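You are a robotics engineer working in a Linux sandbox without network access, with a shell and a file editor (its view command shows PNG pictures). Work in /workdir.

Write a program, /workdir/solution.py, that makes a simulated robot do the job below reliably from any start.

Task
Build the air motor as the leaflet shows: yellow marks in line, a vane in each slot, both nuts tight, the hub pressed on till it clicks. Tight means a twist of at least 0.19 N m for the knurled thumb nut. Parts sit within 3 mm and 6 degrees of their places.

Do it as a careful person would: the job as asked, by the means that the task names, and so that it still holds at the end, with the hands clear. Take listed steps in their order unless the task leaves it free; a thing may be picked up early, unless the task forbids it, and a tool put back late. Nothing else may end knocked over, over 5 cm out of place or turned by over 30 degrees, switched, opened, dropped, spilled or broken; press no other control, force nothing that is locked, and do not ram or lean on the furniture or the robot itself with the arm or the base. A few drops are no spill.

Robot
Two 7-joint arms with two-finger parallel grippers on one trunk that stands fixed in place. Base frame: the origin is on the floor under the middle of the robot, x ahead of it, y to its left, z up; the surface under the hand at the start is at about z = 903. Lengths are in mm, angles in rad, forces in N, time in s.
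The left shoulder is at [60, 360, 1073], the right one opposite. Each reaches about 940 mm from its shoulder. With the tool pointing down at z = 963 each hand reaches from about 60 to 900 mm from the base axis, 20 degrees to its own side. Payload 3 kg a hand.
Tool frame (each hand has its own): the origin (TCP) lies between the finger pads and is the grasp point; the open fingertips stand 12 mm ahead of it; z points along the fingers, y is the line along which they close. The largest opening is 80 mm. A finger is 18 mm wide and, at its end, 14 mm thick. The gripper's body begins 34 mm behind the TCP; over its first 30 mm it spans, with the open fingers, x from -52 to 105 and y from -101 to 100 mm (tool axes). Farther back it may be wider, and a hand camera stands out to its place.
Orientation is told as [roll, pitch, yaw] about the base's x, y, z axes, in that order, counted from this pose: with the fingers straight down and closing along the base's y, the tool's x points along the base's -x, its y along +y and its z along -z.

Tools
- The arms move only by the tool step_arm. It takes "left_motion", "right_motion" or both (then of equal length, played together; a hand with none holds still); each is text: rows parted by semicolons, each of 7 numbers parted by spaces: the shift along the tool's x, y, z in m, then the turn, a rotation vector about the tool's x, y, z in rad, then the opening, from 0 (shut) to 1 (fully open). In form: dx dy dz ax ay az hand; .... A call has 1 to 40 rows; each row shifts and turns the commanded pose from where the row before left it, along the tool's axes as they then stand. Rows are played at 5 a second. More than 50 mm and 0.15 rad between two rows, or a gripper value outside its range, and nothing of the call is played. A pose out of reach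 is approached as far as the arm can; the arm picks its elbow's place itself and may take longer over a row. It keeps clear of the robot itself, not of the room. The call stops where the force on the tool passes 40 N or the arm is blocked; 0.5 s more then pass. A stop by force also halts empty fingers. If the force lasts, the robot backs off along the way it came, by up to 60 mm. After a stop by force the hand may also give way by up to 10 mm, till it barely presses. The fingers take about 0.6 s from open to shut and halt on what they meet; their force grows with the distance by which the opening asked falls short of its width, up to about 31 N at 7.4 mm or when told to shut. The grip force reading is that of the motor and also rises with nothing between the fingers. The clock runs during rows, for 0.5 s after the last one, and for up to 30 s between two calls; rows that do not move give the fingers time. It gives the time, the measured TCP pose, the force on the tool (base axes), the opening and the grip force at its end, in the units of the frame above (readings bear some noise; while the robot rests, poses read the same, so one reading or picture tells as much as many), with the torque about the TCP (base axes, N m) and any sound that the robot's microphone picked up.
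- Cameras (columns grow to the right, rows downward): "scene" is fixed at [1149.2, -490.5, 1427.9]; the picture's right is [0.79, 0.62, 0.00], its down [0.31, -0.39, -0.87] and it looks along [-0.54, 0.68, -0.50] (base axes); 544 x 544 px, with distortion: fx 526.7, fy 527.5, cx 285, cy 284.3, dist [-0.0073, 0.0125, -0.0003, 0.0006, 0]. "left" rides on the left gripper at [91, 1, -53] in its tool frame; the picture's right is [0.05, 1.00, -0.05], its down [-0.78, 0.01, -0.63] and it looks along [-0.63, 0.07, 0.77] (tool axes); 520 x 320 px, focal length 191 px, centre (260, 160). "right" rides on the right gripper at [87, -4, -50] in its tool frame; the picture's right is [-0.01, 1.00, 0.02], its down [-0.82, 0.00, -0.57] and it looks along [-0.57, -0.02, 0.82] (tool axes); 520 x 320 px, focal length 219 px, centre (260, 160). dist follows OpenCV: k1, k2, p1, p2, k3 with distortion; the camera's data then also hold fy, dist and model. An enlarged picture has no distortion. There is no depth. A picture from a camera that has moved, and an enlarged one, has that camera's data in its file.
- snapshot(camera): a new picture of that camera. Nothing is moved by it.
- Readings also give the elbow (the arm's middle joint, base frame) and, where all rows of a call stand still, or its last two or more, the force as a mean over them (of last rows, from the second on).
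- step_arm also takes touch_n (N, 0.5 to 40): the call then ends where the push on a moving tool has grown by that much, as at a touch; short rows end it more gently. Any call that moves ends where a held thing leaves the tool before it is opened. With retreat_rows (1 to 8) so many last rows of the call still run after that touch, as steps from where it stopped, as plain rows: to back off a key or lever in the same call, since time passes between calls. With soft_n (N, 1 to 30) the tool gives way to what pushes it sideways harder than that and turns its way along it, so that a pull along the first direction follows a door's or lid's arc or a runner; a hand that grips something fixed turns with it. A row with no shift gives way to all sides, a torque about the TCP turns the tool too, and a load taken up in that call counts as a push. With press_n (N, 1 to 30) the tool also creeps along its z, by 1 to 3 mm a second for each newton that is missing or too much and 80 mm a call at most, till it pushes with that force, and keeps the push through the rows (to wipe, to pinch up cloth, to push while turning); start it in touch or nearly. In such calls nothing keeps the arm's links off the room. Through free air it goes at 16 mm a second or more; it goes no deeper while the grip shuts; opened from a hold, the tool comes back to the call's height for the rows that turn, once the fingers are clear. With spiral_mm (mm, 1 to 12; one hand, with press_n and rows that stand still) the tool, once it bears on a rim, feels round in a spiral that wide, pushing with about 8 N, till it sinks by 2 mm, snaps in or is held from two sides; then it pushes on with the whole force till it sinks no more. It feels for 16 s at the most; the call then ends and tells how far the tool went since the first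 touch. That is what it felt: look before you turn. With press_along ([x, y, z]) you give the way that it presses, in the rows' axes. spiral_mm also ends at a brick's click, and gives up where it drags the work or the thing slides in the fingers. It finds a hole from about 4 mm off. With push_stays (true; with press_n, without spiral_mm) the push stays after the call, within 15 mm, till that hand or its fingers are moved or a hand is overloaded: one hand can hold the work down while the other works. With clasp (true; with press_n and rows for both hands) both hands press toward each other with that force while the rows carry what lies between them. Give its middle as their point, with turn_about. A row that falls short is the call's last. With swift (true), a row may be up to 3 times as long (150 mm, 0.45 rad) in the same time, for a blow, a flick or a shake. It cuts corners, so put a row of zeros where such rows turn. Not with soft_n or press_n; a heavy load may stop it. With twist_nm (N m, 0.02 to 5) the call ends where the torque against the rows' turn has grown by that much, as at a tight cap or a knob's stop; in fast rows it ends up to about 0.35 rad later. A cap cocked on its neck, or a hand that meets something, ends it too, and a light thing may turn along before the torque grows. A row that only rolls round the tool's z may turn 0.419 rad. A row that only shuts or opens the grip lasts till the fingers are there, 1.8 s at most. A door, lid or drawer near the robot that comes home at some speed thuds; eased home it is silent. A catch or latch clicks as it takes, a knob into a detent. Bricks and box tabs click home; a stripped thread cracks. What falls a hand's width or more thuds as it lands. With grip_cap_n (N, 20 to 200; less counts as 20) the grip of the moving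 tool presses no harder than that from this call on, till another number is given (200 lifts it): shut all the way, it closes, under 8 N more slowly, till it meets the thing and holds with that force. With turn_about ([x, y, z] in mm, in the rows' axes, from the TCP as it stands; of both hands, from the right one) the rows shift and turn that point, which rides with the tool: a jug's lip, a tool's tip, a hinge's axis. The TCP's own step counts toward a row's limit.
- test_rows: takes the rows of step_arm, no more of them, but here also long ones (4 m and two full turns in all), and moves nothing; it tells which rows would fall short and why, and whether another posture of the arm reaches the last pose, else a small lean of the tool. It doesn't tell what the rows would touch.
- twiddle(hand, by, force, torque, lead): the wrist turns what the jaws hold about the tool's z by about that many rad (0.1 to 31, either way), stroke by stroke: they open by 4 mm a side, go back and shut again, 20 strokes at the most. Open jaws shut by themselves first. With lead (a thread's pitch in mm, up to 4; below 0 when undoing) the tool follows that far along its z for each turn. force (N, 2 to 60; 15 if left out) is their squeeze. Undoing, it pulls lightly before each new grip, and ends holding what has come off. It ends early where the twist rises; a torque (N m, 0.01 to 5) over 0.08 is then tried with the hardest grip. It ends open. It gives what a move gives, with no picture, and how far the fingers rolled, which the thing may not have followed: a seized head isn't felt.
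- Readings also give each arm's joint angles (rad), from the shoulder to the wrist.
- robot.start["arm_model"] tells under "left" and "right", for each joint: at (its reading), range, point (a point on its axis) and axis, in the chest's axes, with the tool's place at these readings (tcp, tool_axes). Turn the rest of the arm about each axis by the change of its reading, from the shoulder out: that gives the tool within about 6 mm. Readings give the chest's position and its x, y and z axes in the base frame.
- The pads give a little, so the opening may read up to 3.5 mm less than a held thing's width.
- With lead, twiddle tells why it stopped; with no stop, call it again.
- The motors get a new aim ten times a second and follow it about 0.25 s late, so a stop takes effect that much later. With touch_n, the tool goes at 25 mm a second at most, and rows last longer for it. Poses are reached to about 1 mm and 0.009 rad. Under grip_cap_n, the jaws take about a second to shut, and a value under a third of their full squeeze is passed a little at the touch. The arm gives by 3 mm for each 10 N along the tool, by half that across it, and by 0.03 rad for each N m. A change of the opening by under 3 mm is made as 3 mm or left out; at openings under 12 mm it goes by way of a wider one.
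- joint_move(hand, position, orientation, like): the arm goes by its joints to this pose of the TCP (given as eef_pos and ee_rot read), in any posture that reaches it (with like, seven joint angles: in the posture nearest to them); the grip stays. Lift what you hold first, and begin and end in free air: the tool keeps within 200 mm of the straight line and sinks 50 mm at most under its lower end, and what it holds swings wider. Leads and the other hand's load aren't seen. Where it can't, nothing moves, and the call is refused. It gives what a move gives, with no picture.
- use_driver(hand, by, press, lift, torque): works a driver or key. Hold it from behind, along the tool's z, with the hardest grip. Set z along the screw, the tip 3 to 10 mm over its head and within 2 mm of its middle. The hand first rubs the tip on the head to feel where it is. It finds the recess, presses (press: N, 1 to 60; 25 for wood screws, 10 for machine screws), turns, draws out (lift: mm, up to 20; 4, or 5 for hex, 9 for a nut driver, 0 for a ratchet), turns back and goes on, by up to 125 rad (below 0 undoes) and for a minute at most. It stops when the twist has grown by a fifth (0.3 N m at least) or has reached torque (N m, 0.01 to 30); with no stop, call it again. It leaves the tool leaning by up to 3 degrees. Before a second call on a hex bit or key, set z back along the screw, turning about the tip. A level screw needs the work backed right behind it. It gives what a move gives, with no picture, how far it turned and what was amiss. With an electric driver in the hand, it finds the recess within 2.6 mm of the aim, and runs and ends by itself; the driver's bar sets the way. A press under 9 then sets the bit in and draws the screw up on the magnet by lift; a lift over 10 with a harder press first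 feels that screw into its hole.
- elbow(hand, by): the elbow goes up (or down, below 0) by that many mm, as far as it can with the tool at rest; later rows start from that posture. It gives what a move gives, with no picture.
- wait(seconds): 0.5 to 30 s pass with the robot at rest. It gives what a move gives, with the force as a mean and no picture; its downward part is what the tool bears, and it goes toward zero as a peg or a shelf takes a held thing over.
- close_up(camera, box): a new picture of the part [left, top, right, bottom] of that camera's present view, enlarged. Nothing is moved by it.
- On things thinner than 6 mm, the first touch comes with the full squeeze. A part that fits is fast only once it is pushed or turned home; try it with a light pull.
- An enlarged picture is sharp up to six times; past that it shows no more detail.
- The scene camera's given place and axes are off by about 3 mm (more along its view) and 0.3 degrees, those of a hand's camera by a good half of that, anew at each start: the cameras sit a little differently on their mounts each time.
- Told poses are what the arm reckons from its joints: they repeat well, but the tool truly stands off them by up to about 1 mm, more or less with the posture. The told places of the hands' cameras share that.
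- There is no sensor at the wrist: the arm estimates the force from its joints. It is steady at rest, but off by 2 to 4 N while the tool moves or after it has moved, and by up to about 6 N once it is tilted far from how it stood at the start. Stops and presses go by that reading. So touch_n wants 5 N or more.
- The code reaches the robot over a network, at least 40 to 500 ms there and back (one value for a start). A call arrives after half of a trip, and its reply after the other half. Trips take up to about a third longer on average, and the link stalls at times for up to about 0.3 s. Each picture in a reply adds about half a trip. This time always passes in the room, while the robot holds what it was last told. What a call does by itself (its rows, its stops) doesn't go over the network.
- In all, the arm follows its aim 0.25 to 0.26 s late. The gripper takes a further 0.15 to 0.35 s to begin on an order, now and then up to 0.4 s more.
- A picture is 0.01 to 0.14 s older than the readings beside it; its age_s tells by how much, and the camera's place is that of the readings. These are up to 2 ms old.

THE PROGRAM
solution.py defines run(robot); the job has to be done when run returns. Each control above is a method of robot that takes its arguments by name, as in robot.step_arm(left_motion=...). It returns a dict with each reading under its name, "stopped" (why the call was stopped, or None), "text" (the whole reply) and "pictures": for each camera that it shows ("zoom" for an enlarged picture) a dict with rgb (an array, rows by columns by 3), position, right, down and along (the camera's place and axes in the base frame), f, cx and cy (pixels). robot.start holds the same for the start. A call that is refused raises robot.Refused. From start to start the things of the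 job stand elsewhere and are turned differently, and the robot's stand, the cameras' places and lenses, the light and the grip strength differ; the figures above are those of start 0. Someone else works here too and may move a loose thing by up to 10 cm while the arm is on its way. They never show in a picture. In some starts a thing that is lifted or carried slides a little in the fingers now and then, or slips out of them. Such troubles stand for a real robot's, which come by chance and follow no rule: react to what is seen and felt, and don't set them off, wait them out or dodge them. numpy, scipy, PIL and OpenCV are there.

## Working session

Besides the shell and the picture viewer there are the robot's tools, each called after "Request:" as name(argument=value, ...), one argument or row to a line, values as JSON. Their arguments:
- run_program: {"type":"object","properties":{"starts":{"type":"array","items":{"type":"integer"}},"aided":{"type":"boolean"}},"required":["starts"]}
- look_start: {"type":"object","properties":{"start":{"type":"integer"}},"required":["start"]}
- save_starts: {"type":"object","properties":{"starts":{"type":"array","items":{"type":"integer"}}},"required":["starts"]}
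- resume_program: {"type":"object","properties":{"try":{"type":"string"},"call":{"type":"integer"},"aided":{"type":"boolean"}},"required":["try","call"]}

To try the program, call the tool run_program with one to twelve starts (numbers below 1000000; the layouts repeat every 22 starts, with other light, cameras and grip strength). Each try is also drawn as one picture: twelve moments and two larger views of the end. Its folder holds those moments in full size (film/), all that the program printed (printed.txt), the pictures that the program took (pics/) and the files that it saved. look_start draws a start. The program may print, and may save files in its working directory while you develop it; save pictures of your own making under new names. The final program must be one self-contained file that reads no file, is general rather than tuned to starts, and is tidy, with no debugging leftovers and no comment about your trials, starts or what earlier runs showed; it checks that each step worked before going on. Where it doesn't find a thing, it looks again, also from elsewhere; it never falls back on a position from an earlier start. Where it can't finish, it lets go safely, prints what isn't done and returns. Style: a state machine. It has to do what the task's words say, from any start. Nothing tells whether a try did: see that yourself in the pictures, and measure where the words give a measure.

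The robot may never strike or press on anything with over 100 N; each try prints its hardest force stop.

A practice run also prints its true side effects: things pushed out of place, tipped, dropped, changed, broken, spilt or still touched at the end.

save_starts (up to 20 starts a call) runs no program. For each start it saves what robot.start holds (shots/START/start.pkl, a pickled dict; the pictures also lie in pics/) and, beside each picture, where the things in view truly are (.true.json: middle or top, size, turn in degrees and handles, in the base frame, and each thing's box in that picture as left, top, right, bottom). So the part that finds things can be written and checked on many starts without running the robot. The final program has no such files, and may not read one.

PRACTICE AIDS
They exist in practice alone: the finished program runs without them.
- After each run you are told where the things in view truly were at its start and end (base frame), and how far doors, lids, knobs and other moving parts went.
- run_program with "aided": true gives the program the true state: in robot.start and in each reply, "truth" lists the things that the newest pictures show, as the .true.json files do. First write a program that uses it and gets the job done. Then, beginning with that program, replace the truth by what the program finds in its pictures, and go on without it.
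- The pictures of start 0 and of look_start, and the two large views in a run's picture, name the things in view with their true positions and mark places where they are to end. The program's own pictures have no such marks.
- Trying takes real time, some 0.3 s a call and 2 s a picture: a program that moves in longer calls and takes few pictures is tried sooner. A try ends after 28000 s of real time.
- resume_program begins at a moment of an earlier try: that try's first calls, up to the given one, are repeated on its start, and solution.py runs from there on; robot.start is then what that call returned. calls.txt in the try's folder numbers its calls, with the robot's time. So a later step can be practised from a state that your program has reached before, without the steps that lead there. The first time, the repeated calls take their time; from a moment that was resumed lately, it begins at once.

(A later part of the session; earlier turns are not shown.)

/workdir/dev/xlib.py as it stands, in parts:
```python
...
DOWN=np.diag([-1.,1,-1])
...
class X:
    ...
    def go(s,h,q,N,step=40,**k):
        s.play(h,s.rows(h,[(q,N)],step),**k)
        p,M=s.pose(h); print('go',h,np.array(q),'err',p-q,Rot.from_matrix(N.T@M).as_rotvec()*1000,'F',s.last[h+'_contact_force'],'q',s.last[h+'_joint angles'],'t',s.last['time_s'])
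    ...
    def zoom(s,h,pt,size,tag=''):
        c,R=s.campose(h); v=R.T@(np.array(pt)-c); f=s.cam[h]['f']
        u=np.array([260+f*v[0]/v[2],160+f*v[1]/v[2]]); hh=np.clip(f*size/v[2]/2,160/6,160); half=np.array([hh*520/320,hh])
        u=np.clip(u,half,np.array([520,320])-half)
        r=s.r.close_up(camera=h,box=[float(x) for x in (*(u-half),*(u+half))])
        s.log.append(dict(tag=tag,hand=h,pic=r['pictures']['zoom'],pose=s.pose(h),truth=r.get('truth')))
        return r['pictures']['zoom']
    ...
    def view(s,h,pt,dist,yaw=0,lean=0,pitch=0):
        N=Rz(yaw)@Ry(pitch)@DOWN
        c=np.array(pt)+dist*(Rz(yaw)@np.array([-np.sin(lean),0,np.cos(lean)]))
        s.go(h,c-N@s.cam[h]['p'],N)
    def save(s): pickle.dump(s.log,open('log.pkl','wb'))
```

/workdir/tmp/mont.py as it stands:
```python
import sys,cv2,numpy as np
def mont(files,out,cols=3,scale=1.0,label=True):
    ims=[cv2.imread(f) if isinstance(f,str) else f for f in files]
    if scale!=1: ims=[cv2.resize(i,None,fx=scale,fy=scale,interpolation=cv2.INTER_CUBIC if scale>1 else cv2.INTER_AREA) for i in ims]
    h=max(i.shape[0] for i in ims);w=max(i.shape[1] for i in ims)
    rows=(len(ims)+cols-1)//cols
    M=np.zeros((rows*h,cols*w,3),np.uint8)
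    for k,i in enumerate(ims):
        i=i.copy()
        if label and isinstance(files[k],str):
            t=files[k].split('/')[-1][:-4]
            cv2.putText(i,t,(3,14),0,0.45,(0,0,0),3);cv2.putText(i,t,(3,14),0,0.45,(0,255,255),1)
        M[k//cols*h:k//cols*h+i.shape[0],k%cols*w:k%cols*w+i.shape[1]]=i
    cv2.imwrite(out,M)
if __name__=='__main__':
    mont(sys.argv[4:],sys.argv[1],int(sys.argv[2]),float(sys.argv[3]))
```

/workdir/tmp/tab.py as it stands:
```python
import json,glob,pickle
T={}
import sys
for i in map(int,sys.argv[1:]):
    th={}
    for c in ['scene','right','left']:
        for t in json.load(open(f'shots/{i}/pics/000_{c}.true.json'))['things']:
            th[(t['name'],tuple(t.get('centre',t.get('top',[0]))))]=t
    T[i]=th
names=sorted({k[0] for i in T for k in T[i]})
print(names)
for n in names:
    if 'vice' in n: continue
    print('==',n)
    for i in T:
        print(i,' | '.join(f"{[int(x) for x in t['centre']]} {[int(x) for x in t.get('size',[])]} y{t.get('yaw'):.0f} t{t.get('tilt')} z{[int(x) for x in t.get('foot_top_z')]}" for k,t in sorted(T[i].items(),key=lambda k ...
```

Request:
run_program(
  starts=[0],
  aided=true,
)

```text
start 0: the program ran to its end; ended at 46 s after 57 calls; force stops 0; side effects: none; picture: runs/006_start0/film.png
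truly, at the start (base frame, mm): ball bearing middle [606.0, 150.0, 924.0], turned -91.0 degrees; ball bearing middle [607.0, 215.0, 924.0], turned -91.0 degrees; slotted rotor middle [853.0, 79.0, 922.0], turned 138.0 degrees; red motor cylinder middle [705.0, 268.0, 933.0], turned 13.0 degrees; rotor vane middle [597.0, 108.0, 932.0], turned 106.0 degrees; rotor vane middle [597.0, 68.0, 932.0], turned 82.0 degrees; rotor vane middle [618.0, 29.0, 932.0], turned 104.0 degrees; rotor vane middle [612.0, -16.0, 932.0], turned 84.0 degrees; motor end plate middle [737.0, -138.0, 926.0], turned -37.0 degrees; knurled thumb nut middle [572.0, 78.0, 922.0], turned 76.0 degrees; knurled thumb nut middle [553.0, -21.0, 911.0], turned -24.0 degrees; orange drive hub middle [747.0, 181.0, 924.0], turned 39.0 degrees; vice jaw middle [537.0, -409.0, 972.0], slid to 0.0 (shut 0.0, open 80.0); air motor base middle [706.0, 28.0, 960.0], turned -91.0 degrees; vice screw bar middle [462.0, -408.0, 949.0], turned to 0.0 degrees (shut 0.0, open 200.0); motor kit board middle [678.0, 29.0, 914.0], turned -91.0 degrees
truly, at the end (base frame, mm): ball bearing middle [606.0, 150.0, 924.0], turned -91.0 degrees; ball bearing middle [607.0, 215.0, 924.0], turned -91.0 degrees; slotted rotor middle [853.0, 79.0, 922.0], turned 138.0 degrees; red motor cylinder middle [705.0, 268.0, 933.0], turned 13.0 degrees; rotor vane middle [597.0, 108.0, 932.0], turned 106.0 degrees; rotor vane middle [597.0, 68.0, 932.0], turned 82.0 degrees; rotor vane middle [618.0, 29.0, 932.0], turned 104.0 degrees; rotor vane middle [612.0, -16.0, 932.0], turned 84.0 degrees; motor end plate middle [737.0, -138.0, 926.0], turned -37.0 degrees; knurled thumb nut middle [572.0, 78.0, 922.0], turned 76.0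 degrees; knurled thumb nut middle [553.0, -21.0, 911.0], turned -24.0 degrees; orange drive hub middle [747.0, 181.0, 924.0], turned 39.0 degrees; motor kit board middle [678.0, 29.0, 914.0], turned -91.0 degrees; air motor base middle [706.0, 28.0, 960.0], turned -91.0 degrees; pipe plug middle [827.0, 306.0, 909.0], turned -115.0 degrees; marker pen middle [891.0, -161.0, 912.0], turned -38.0 degrees
truly, parts that move: vice jaw slides from 0 (shut) to 80 (open) mm: 0 at the start, 0 to 0 on the way, 0 at the end; vice screw bar turns from 0 (shut) to 200 (open) degrees: 0 at the start, 0 to 0 on the way, 0 at the end
.5 [600.5, -99.5, 1100.4] [0.0, 0.0, 0.0] [1.1, -0.2, 1.3] [0.06, 0.06, -0.11]
dy -0.5 [600.5, -99.5, 1100.4] [0.0, 0.0, 0.0] [0.8, 0.0, 1.2] [0.04, 0.03, -0.11]
dy -0.5 [600.5, -99.5, 1100.4] [0.0, 0.0, 0.0] [1.1, -0.2, 1.5] [0.06, 0.06, -0.11]
dy 1 [600.5, -99.5, 1100.4] [0.0, 0.0, 0.0] [0.9, 0.0, 1.4] [0.04, 0.04, -0.11]
dy -1 [600.5, -99.5, 1100.4] [0.0, 0.0, 0.0] [0.9, -0.1, 1.2] [0.05, 0.04, -0.11]
dy 2 [600.4, -98.2, 1100.3] [0.0, 0.0, 0.0] [0.4, -1.0, 1.7] [0.11, -0.03, -0.12]
dy -2 [600.1, -99.9, 1100.1] [0.0, 0.0, 0.002] [-1.0, -0.6, 2.1] [0.11, -0.16, -0.05]
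dz 2 [600.1, -100.3, 1098.1] [0.0, 0.0, 0.0] [0.0, -0.5, 2.0] [0.12, -0.02, -0.06]
dz 2 [600.2, -100.2, 1096.1] [0.0, 0.0, 0.0] [-0.6, -0.9, 1.0] [0.14, -0.1, -0.08]
dz 2 [600.3, -100.2, 1093.9] [0.0, 0.0, 0.0] [-0.9, -0.1, 3.5] [-0.04, -0.1, -0.1]
dz 5 [600.2, -100.1, 1089.1] [0.0, 0.0, 0.0] [0.5, -0.2, 3.4] [0.04, -0.04, -0.2]
dz 5 [600.0, -100.0, 1084.0] [0.0, 0.002, 0.0] [1.3, 0.7, 2.9] [-0.03, 0.02, -0.04]
dz 5 [600.1, -100.1, 1078.9] [0.0, 0.0, 0.0] [-0.3, 0.0, 2.1] [0.09, -0.01, -0.1]
dz 10 [600.0, -100.0, 1068.8] [0.0, 0.002, 0.0] [1.0, 0.0, 1.9] [0.2, 0.03, -0.16]
dz 10 [600.1, -100.1, 1059.5] [0.0, 0.0, 0.0] [1.4, -1.9, 1.9] [0.35, 0.17, -0.03]
dz -10 [599.9, -100.3, 1068.9] [0.0, 0.002, 0.0] [0.5, 0.2, 1.2] [0.1, -0.04, -0.16]
dz -10 [600.3, -100.1, 1078.7] [0.0, 0.0, 0.0] [0.1, -0.4, -0.4] [0.18, -0.07, -0.17]
real 15.064446449279785
go right [ 550.  -60. 1100.] err [-0.3 -0.1 -0.1] [ 2. -2.  0.] F [0.7, 1.2, -1.0] q [0.37, 0.059, 0.185, 1.92, -0.014, 1.162, 0.56] t 29.5
grip right 30 29.4 0.0 [0.7, 0.9, -1.7]
go left [ 547.64  175.75 1169.29] err [ 0.26 -0.45  0.41] [ 1.96 -2.04  7.65] F [0.9, -2.5, -0.5] q [0.691, -0.22, -0.574, 2.21, 0.97, 1.189, -1.881] t 34.1
go right [ 550.  -60. 1100.] err [ 0.4  0.7 -0.1] [0. 0. 0.] F [0.3, -1.3, 1.3] q [0.37, 0.065, 0.185, 1.915, -0.014, 1.164, 0.559] t 34.9
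go right [ 550.  -60. 1100.] err [ 0.1 -0.7 -0.1] [-3.    1.01 -5.2 ] F [-0.1, -0.2, 0.6] q [0.325, 0.063, 0.229, 1.915, -0.016, 1.168, -1.018] t 38.1
go right [ 550.  -60. 1100.] err [-0.3  0.3  0.1] [-2.   -0.01  8.4 ] F [-1.2, -0.5, 0.9] q [0.344, 0.061, 0.211, 1.918, -0.012, 1.164, -0.218] t 40.2
go right [ 550.  -60. 1100.] err [ 0.1 -0.2  0.1] [-2.  0. -2.] F [0.0, -1.7, 1.9] q [0.358, 0.061, 0.194, 1.92, -0.012, 1.162, 0.555] t 42.3
grip right 30 29.4 0.0 [-0.4, -1.4, 1.7]
grip right 0 0.0 24.1 [-0.7, -1.5, 1.7]
grip right 80 79.7 0.1 [-0.5, -1.5, 1.9]
real 27.417007207870483
```

```bash
cd /workdir; d=$(ls -d runs/* | tail -1); head -42 $d/printed.txt; f=($d/pics/*zoom.png); python3 tmp/mont.py tmp/a.png 3 1.2 ${f[@]}
```

```text
go right [ 600. -100. 1100.] err [-0.9 -0.2  1.1] [0. 0. 0.] F [0.1, 0.1, 0.3] q [0.319, 0.136, 0.138, 1.819, -0.021, 1.189, 0.463] t 1.4
go right [ 600. -100. 1100.] err [ 0.9 -0.4 -0.8] [0. 0. 0.] F [0.0, -0.9, 0.5] q [0.318, 0.14, 0.136, 1.819, -0.021, 1.185, 0.461] t 2.1
go right [ 600. -100. 1100.] err [ 0.1  0.5 -0.6] [0. 0. 0.] F [1.4, -0.9, -0.4] q [0.319, 0.14, 0.138, 1.819, -0.021, 1.185, 0.463] t 2.9
go right [ 600. -100. 1100.] err [-0.5 -0.2  0.3] [0. 0. 0.] F [2.3, -0.5, 0.7] q [0.319, 0.136, 0.138, 1.822, -0.019, 1.187, 0.463] t 3.7
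go right [ 600. -100. 1100.] err [-0.5 -0.2  0.2] [0. 0. 0.] F [2.3, -0.4, 0.8] q [0.319, 0.136, 0.138, 1.822, -0.019, 1.187, 0.463] t 4.5
zero [599.5, -100.2, 1100.2] [0.0, 0.0, 0.0] [2.5, -0.2, 0.9] [0.09, 0.26, -0.1]
zero [599.5, -100.2, 1100.2] [0.0, 0.0, 0.0] [2.4, -0.5, 0.8] [0.12, 0.26, -0.09]
zero [599.5, -100.2, 1100.2] [0.0, 0.0, 0.0] [2.3, -0.3, 0.7] [0.1, 0.25, -0.1]
dy 0.2 [600.5, -99.5, 1100.4] [0.0, 0.0, 0.0] [0.9, -0.2, 1.3] [0.05, 0.05, -0.11]
dy 0.2 [600.5, -99.5, 1100.5] [0.0, 0.0, 0.0] [0.8, -0.2, 1.2] [0.06, 0.04, -0.11]
dy 0.2 [600.5, -99.5, 1100.5] [0.0, 0.0, 0.0] [0.9, -0.3, 1.1] [0.06, 0.05, -0.11]
dy 0.2 [600.5, -99.5, 1100.4] [0.0, 0.0, 0.0] [0.9, -0.2, 1.4] [0.05, 0.05, -0.11]
dy 0.2 [600.5, -99.5, 1100.4] [0.0, 0.0, 0.0] [0.9, -0.2, 1.2] [0.05, 0.05, -0.12]
dy -0.2 [600.5, -99.5, 1100.4] [0.0, 0.0, 0.0] [0.9, -0.2, 1.1] [0.06, 0.05, -0.11]
dy -0.2 [600.5, -99.5, 1100.5] [0.0, 0.0, 0.0] [1.0, -0.1, 1.3] [0.04, 0.05, -0.11]
dy -0.2 [600.5, -99.5, 1100.4] [0.0, 0.0, 0.0] [1.0, -0.3, 1.3] [0.07, 0.06, -0.11]
dy -0.2 [600.5, -99.5, 1100.4] [0.0, 0.0, 0.0] [0.8, -0.1, 1.1] [0.05, 0.04, -0.11]
dy -0.2 [600.5, -99.5, 1100.4] [0.0, 0.0, 0.0] [1.1, -0.2, 1.3] [0.06, 0.06, -0.11]
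dy 0.5 [600.5, -99.5, 1100.4] [0.0, 0.0, 0.0] [0.8, -0.2, 1.2] [0.06, 0.03, -0.11]
dy 0.5 [600.5, -99.5, 1100.4] [0.0, 0.0, 0.0] [1.1, -0.2, 1.3] [0.06, 0.06, -0.11]
dy -0.5 [600.5, -99.5, 1100.4] [0.0, 0.0, 0.0] [0.8, 0.0, 1.2] [0.04, 0.03, -0.11]
dy -0.5 [600.5, -99.5, 1100.4] [0.0, 0.0, 0.0] [1.1, -0.2, 1.5] [0.06, 0.06, -0.11]
dy 1 [600.5, -99.5, 1100.4] [0.0, 0.0, 0.0] [0.9, 0.0, 1.4] [0.04, 0.04, -0.11]
dy -1 [600.5, -99.5, 1100.4] [0.0, 0.0, 0.0] [0.9, -0.1, 1.2] [0.05, 0.04, -0.11]
dy 2 [600.4, -98.2, 1100.3] [0.0, 0.0, 0.0] [0.4, -1.0, 1.7] [0.11, -0.03, -0.12]
dy -2 [600.1, -99.9, 1100.1] [0.0, 0.0, 0.002] [-1.0, -0.6, 2.1] [0.11, -0.16, -0.05]
dz 2 [600.1, -100.3, 1098.1] [0.0, 0.0, 0.0] [0.0, -0.5, 2.0] [0.12, -0.02, -0.06]
dz 2 [600.2, -100.2, 1096.1] [0.0, 0.0, 0.0] [-0.6, -0.9, 1.0] [0.14, -0.1, -0.08]
dz 2 [600.3, -100.2, 1093.9] [0.0, 0.0, 0.0] [-0.9, -0.1, 3.5] [-0.04, -0.1, -0.1]
dz 5 [600.2, -100.1, 1089.1] [0.0, 0.0, 0.0] [0.5, -0.2, 3.4] [0.04, -0.04, -0.2]
dz 5 [600.0, -100.0, 1084.0] [0.0, 0.002, 0.0] [1.3, 0.7, 2.9] [-0.03, 0.02, -0.04]
dz 5 [600.1, -100.1, 1078.9] [0.0, 0.0, 0.0] [-0.3, 0.0, 2.1] [0.09, -0.01, -0.1]
dz 10 [600.0, -100.0, 1068.8] [0.0, 0.002, 0.0] [1.0, 0.0, 1.9] [0.2, 0.03, -0.16]
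dz 10 [600.1, -100.1, 1059.5] [0.0, 0.0, 0.0] [1.4, -1.9, 1.9] [0.35, 0.17, -0.03]
dz -10 [599.9, -100.3, 1068.9] [0.0, 0.002, 0.0] [0.5, 0.2, 1.2] [0.1, -0.04, -0.16]
dz -10 [600.3, -100.1, 1078.7] [0.0, 0.0, 0.0] [0.1, -0.4, -0.4] [0.18, -0.07, -0.17]
real 15.064446449279785
go right [ 550.  -60. 1100.] err [-0.3 -0.1 -0.1] [ 2. -2.  0.] F [0.7, 1.2, -1.0] q [0.37, 0.059, 0.185, 1.92, -0.014, 1.162, 0.56] t 29.5
grip right 30 29.4 0.0 [0.7, 0.9, -1.7]
go left [ 547.64  175.75 1169.29] err [ 0.26 -0.45  0.41] [ 1.96 -2.04  7.65] F [0.9, -2.5, -0.5] q [0.691, -0.22, -0.574, 2.21, 0.97, 1.189, -1.881] t 34.1
go right [ 550.  -60. 1100.] err [ 0.4  0.7 -0.1] [0. 0. 0.] F [0.3, -1.3, 1.3] q [0.37, 0.065, 0.185, 1.915, -0.014, 1.164, 0.559] t 34.9
go right [ 550.  -60. 1100.] err [ 0.1 -0.7 -0.1] [-3.    1.01 -5.2 ] F [-0.1, -0.2, 0.6] q [0.325, 0.063, 0.229, 1.915, -0.016, 1.168, -1.018] t 38.1
```

View /workdir/tmp/a.png

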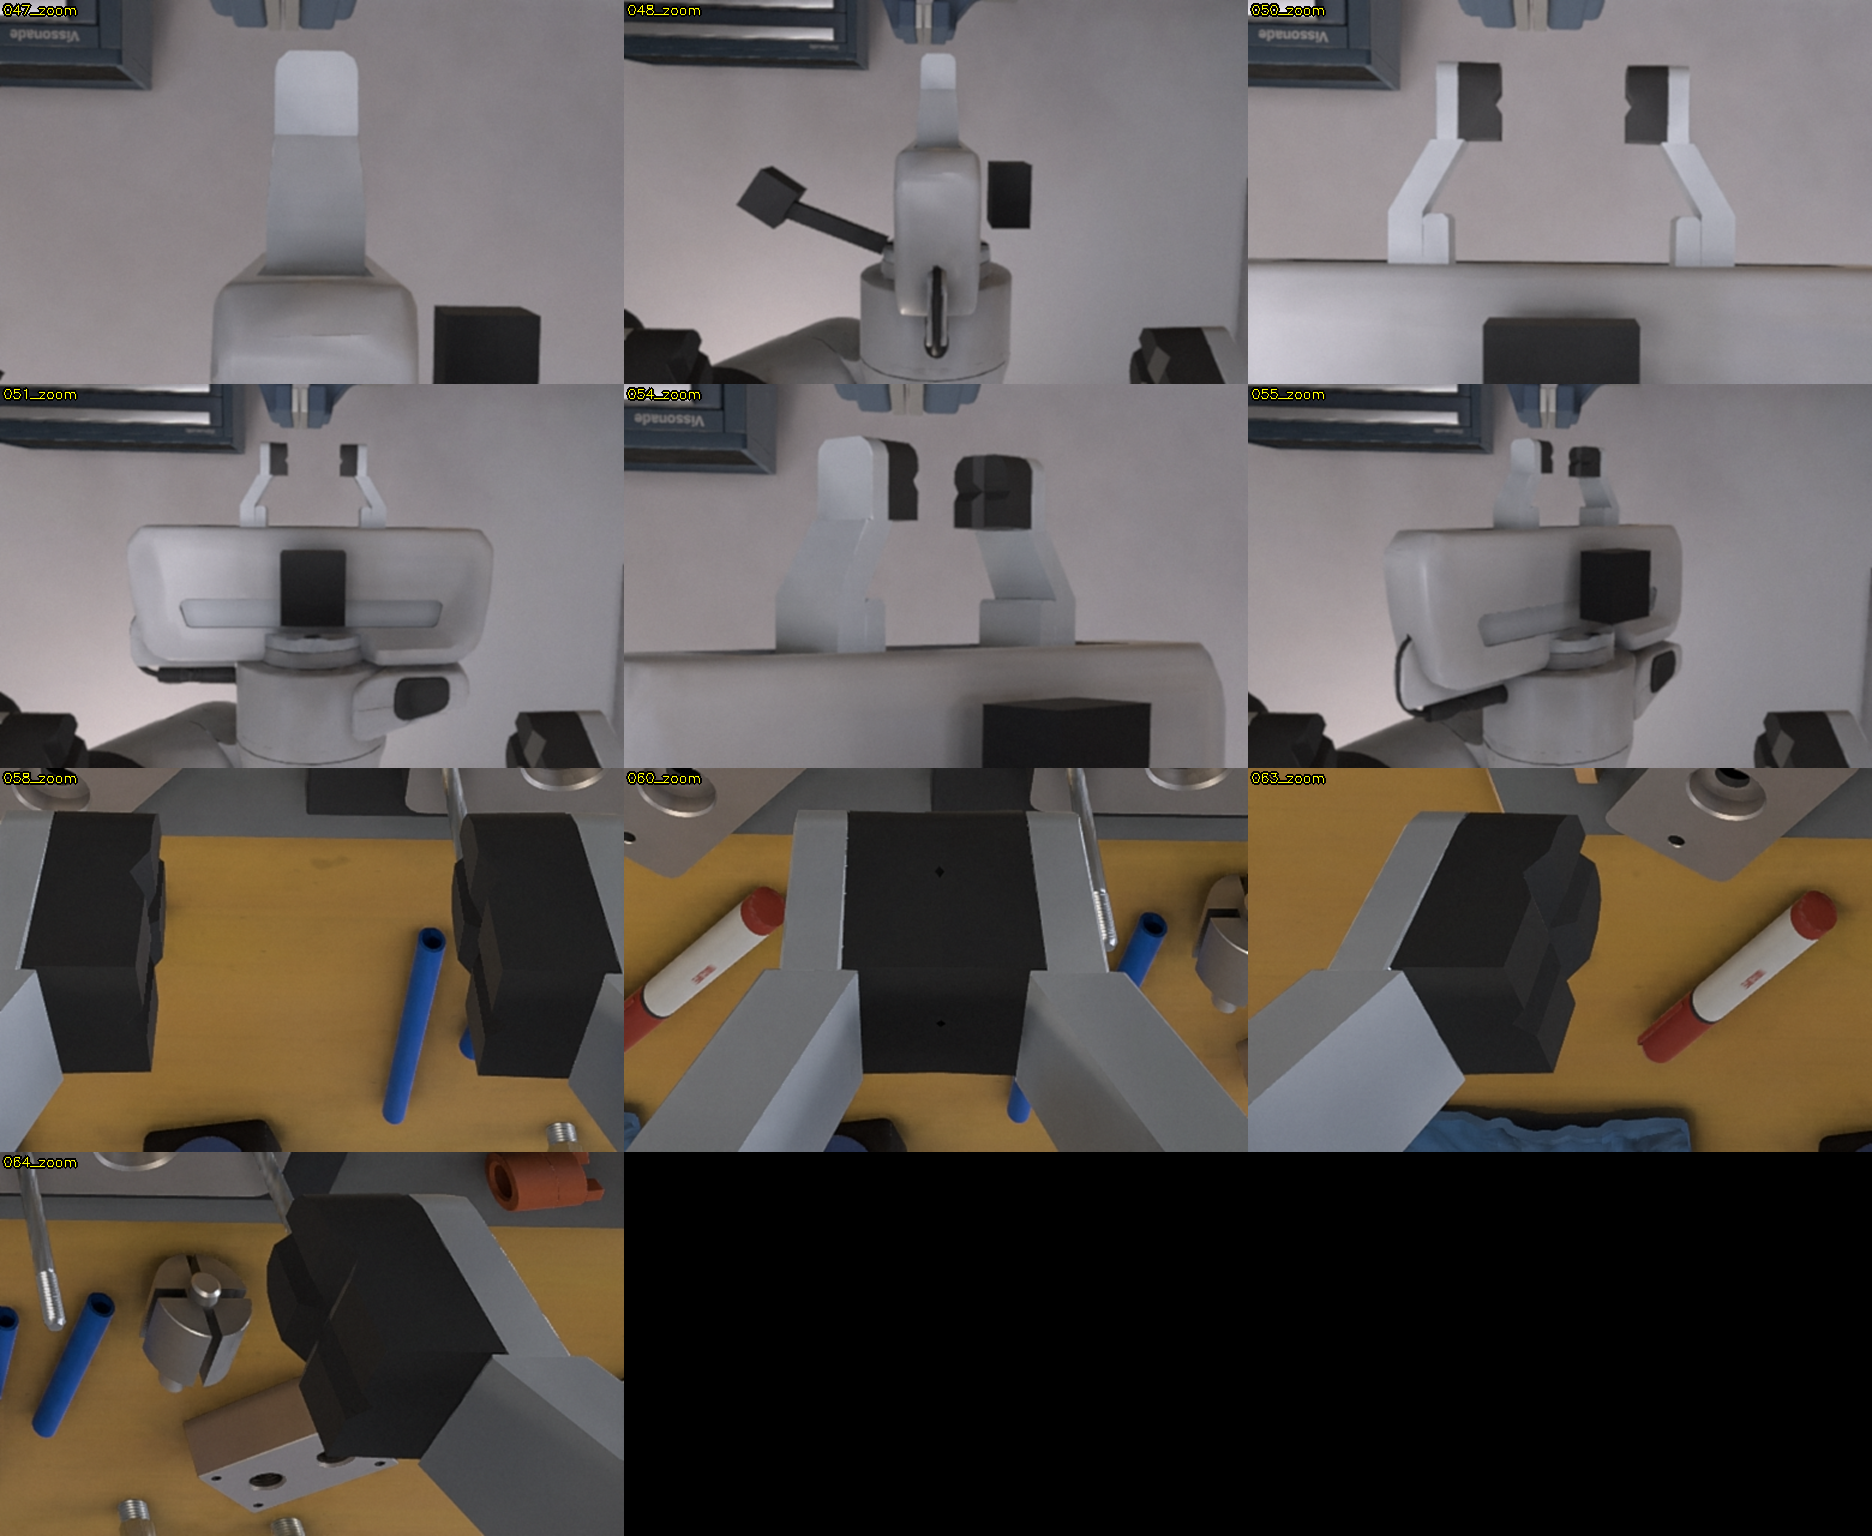

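```bash
cd /workdir
cat > solution.py <<'E'
import sys,os
sys.path.insert(0,'/workdir/dev')
from xlib import *
def run(robot):
    x=X(robot)
    T=robot.start['truth']
    get=lambda n:[np.array(t['centre']) for t in T if n in t['name']]
    x.go('right',[400,-400,1250],DOWN)
    def multi(h,n,p,size,views):
        for d,yaw,lean,pitch in views:
            x.view(h,p,d,yaw,lean,pitch); x.zoom(h,p,size,n)
    V=[(190,0,.15,0),(240,0,.75,0),(240,-1.1,.7,0),(240,.7,.7,0)]
    h='left'
    multi(h,'base',get('motor base')[0]+[0,0,-5],110,[(210,0,.2,0),(280,0,.75,0),(280,-1.2,.7,0),(280,.7,.7,0)])
    multi(h,'bearing',get('bearing')[0],34,V)
    multi(h,'rotor',get('slotted')[0]+[0,0,4],76,V)
    multi(h,'vane',get('vane')[2],40,V)
    multi(h,'cyl',get('cylinder')[0],100,[(200,-1.4,.15,0),(300,-1.,.6,0),(240,.9,.7,0)])
    x.go('left',[400,350,1250],DOWN)
    h='right'
    multi(h,'plate',get('end plate')[0],76,V)
    multi(h,'nut90',get('nut')[0],30,V)
    multi(h,'nut',get('nut')[1],30,V)
    multi(h,'hub',get('hub')[0],34,V)
    x.save()
E
```

```text
(no output)
```

Request:
run_program(
  starts=[11],
  aided=true,
)

```text
start 11: the program ran to its end; ended at 106 s after 72 calls; force stops 0; side effects: none; picture: runs/007_start11/film.png
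truly, at the start (base frame, mm): ball bearing middle [591.0, 196.0, 924.0], turned -86.0 degrees; ball bearing middle [586.0, 265.0, 924.0], turned 100.0 degrees; slotted rotor middle [559.0, 114.0, 952.0], turned 139.0 degrees; red motor cylinder middle [670.0, 303.0, 933.0], turned 10.0 degrees; rotor vane middle [577.0, 157.0, 932.0], turned 94.0 degrees; rotor vane middle [609.0, 81.0, 932.0], turned 84.0 degrees; rotor vane middle [593.0, 29.0, 932.0], turned 80.0 degrees; rotor vane middle [612.0, -19.0, 932.0], turned 105.0 degrees; motor end plate middle [747.0, -114.0, 927.0], turned -86.0 degrees; knurled thumb nut middle [553.0, -139.0, 912.0], turned 101.0 degrees; knurled thumb nut middle [688.0, -148.0, 921.0], turned -79.0 degrees; orange drive hub middle [608.0, -200.0, 924.0], turned 2.0 degrees; vice jaw middle [576.0, -375.0, 970.0], slid to 0.0 (shut 0.0, open 80.0); vice screw bar middle [501.0, -380.0, 947.0], turned to 0.0 degrees (shut 0.0, open 200.0); motor leaflet middle [629.0, 609.0, 1034.0], turned -86.0 degrees; air motor base middle [709.0, 76.0, 962.0], turned -86.0 degrees
truly, at the end (base frame, mm): ball bearing middle [591.0, 196.0, 924.0], turned -86.0 degrees; ball bearing middle [586.0, 265.0, 924.0], turned 100.0 degrees; slotted rotor middle [559.0, 114.0, 952.0], turned 139.0 degrees; red motor cylinder middle [670.0, 303.0, 933.0], turned 10.0 degrees; rotor vane middle [577.0, 157.0, 932.0], turned 94.0 degrees; rotor vane middle [609.0, 81.0, 932.0], turned 84.0 degrees; rotor vane middle [593.0, 29.0, 932.0], turned 80.0 degrees; rotor vane middle [612.0, -19.0, 932.0], turned 105.0 degrees; motor end plate middle [747.0, -114.0, 927.0], turned -86.0 degrees; knurled thumb nut middle [553.0, -139.0, 912.0], turned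 101.0 degrees; knurled thumb nut middle [688.0, -148.0, 921.0], turned -79.0 degrees; orange drive hub middle [608.0, -200.0, 924.0], turned 2.0 degrees; vice jaw middle [576.0, -375.0, 970.0], slid to 0.0 (shut 0.0, open 80.0); vice screw bar middle [501.0, -380.0, 947.0], turned to 0.0 degrees (shut 0.0, open 200.0); motor kit board middle [679.0, 74.0, 912.0], turned -86.0 degrees; air motor base middle [709.0, 76.0, 962.0], turned -86.0 degrees
truly, parts that move: vice jaw slides from 0 (shut) to 80 (open) mm: 0 at the start, 0 to 0 on the way, 0 at the end; vice screw bar turns from 0 (shut) to 200 (open) degrees: 0 at the start, 0 to 0 on the way, 0 at the end
0
go right [ 805.91 -113.94 1063.74] err [-5.81 -3.66  2.36] [ 2. -2.  0.] F [-0.9, -0.6, -0.3] q [0.293, 1.061, 0.094, 0.417, -0.084, 1.663, 0.332] t 64.6
go right [ 670.71 -113.94 1051.48] err [ 0.19 -0.86 -0.18] [ 2. -4.  2.] F [-0.4, -0.4, -1.4] q [0.304, 0.351, 0.091, 1.646, -0.037, 1.143, 0.407] t 66.9
go right [ 716.52  -53.99 1059.44] err [-0.22  0.69 -0.54] [ 3.01  7.   -2.01] F [-1.1, -1.0, 0.0] q [0.466, 0.593, -0.044, 1.248, 0.031, 1.304, 1.52] t 70.3
go right [ 695.48 -157.32 1059.44] err [-0.38  0.62 -0.04] [ 4.   -0.02 -8.  ] F [-1.1, -0.1, 0.3] q [0.162, 0.379, 0.175, 1.588, -0.073, 1.18, -0.354] t 73.9
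go right [ 611.91 -138.94 1048.74] err [0.79 0.34 0.76] [-4.01  1.98  9.  ] F [-0.1, 0.1, -1.2] q [0.251, 0.162, 0.136, 1.92, -0.021, 1.061, 0.403] t 76.3
go right [ 476.71 -138.94 1036.48] err [-0.61 -0.96 -0.98] [-0. -4. -2.] F [1.0, 0.4, 0.2] q [0.297, -0.192, 0.185, 2.381, 0.042, 0.948, 0.454] t 78.2
go right [ 522.52  -78.99 1044.44] err [ 0.68 -0.21 -0.24] [ 9.   -3.    1.01] F [-0.3, -0.5, 0.1] q [0.269, 0.016, 0.278, 2.121, -0.009, 1.016, 1.653] t 80.8
go right [ 501.48 -182.32 1044.44] err [-0.18  0.92 -0.24] [-3.01 -4.   -3.01] F [-1.6, 0.3, 0.6] q [0.267, -0.183, 0.113, 2.351, 0.031, 0.972, -0.342] t 84.4
go right [ 746.91 -147.94 1057.74] err [ 0.79 -0.46  0.56] [ 2. -2.  2.] F [-0.4, -0.5, 0.8] q [0.265, 0.567, 0.047, 1.292, -0.03, 1.281, 0.316] t 87.0
go right [ 611.71 -147.94 1045.48] err [-0.61  0.04  0.32] [ 0.01 -6.    4.  ] F [-0.9, -0.2, -1.3] q [0.295, 0.147, 0.077, 1.951, -0.016, 1.04, 0.382] t 88.9
go right [ 657.52  -87.99 1053.44] err [-0.02  0.19 -0.54] [ 7.01  3.98 -6.01] F [-1.5, -0.2, -0.3] q [0.424, 0.349, 0.003, 1.641, 0.002, 1.159, 1.52] t 91.6
go right [ 636.48 -191.32 1053.44] err [ 0.42  0.22 -0.54] [-1.99  2.   -5.  ] F [-1.2, 1.4, -1.4] q [0.166, 0.175, 0.126, 1.892, -0.023, 1.079, -0.405] t 95.3
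go right [ 666.91 -199.94 1060.74] err [-1.31  0.24 -0.24] [-6.99 -5.01  2.98] F [-1.1, -0.1, 0.0] q [0.202, 0.241, 0.059, 1.782, -0.01, 1.112, 0.269] t 97.7
go right [ 531.71 -199.94 1048.48] err [-0.61 -0.76 -0.38] [ 3.   -1.99  4.  ] F [-0.1, -0.6, -0.8] q [0.232, -0.124, 0.093, 2.276, 0.01, 0.99, 0.323] t 99.5
go right [ 577.52 -139.99 1056.44] err [-0.02  0.59  0.26] [2. 0. 0.] F [-0.8, -0.7, -1.5] q [0.25, 0.059, 0.155, 2.033, -0.01, 1.051, 1.51] t 102.1
go right [ 556.48 -243.32 1056.44] err [ 0.72 -0.08  0.76] [ 2. -0. -5.] F [-0.4, 0.3, -0.3] q [0.175, -0.094, 0.054, 2.217, 0.003, 1.019, -0.476] t 105.7
```

```bash
cd /workdir; d=$(ls -d runs/* | tail -1); f=($d/pics/*zoom.png); python3 tmp/mont.py tmp/a.png 4 0.9 ${f[@]:0:19}; python3 tmp/mont.py tmp/b.png 4 0.9 ${f[@]:19}
```

```text
(no output)
```

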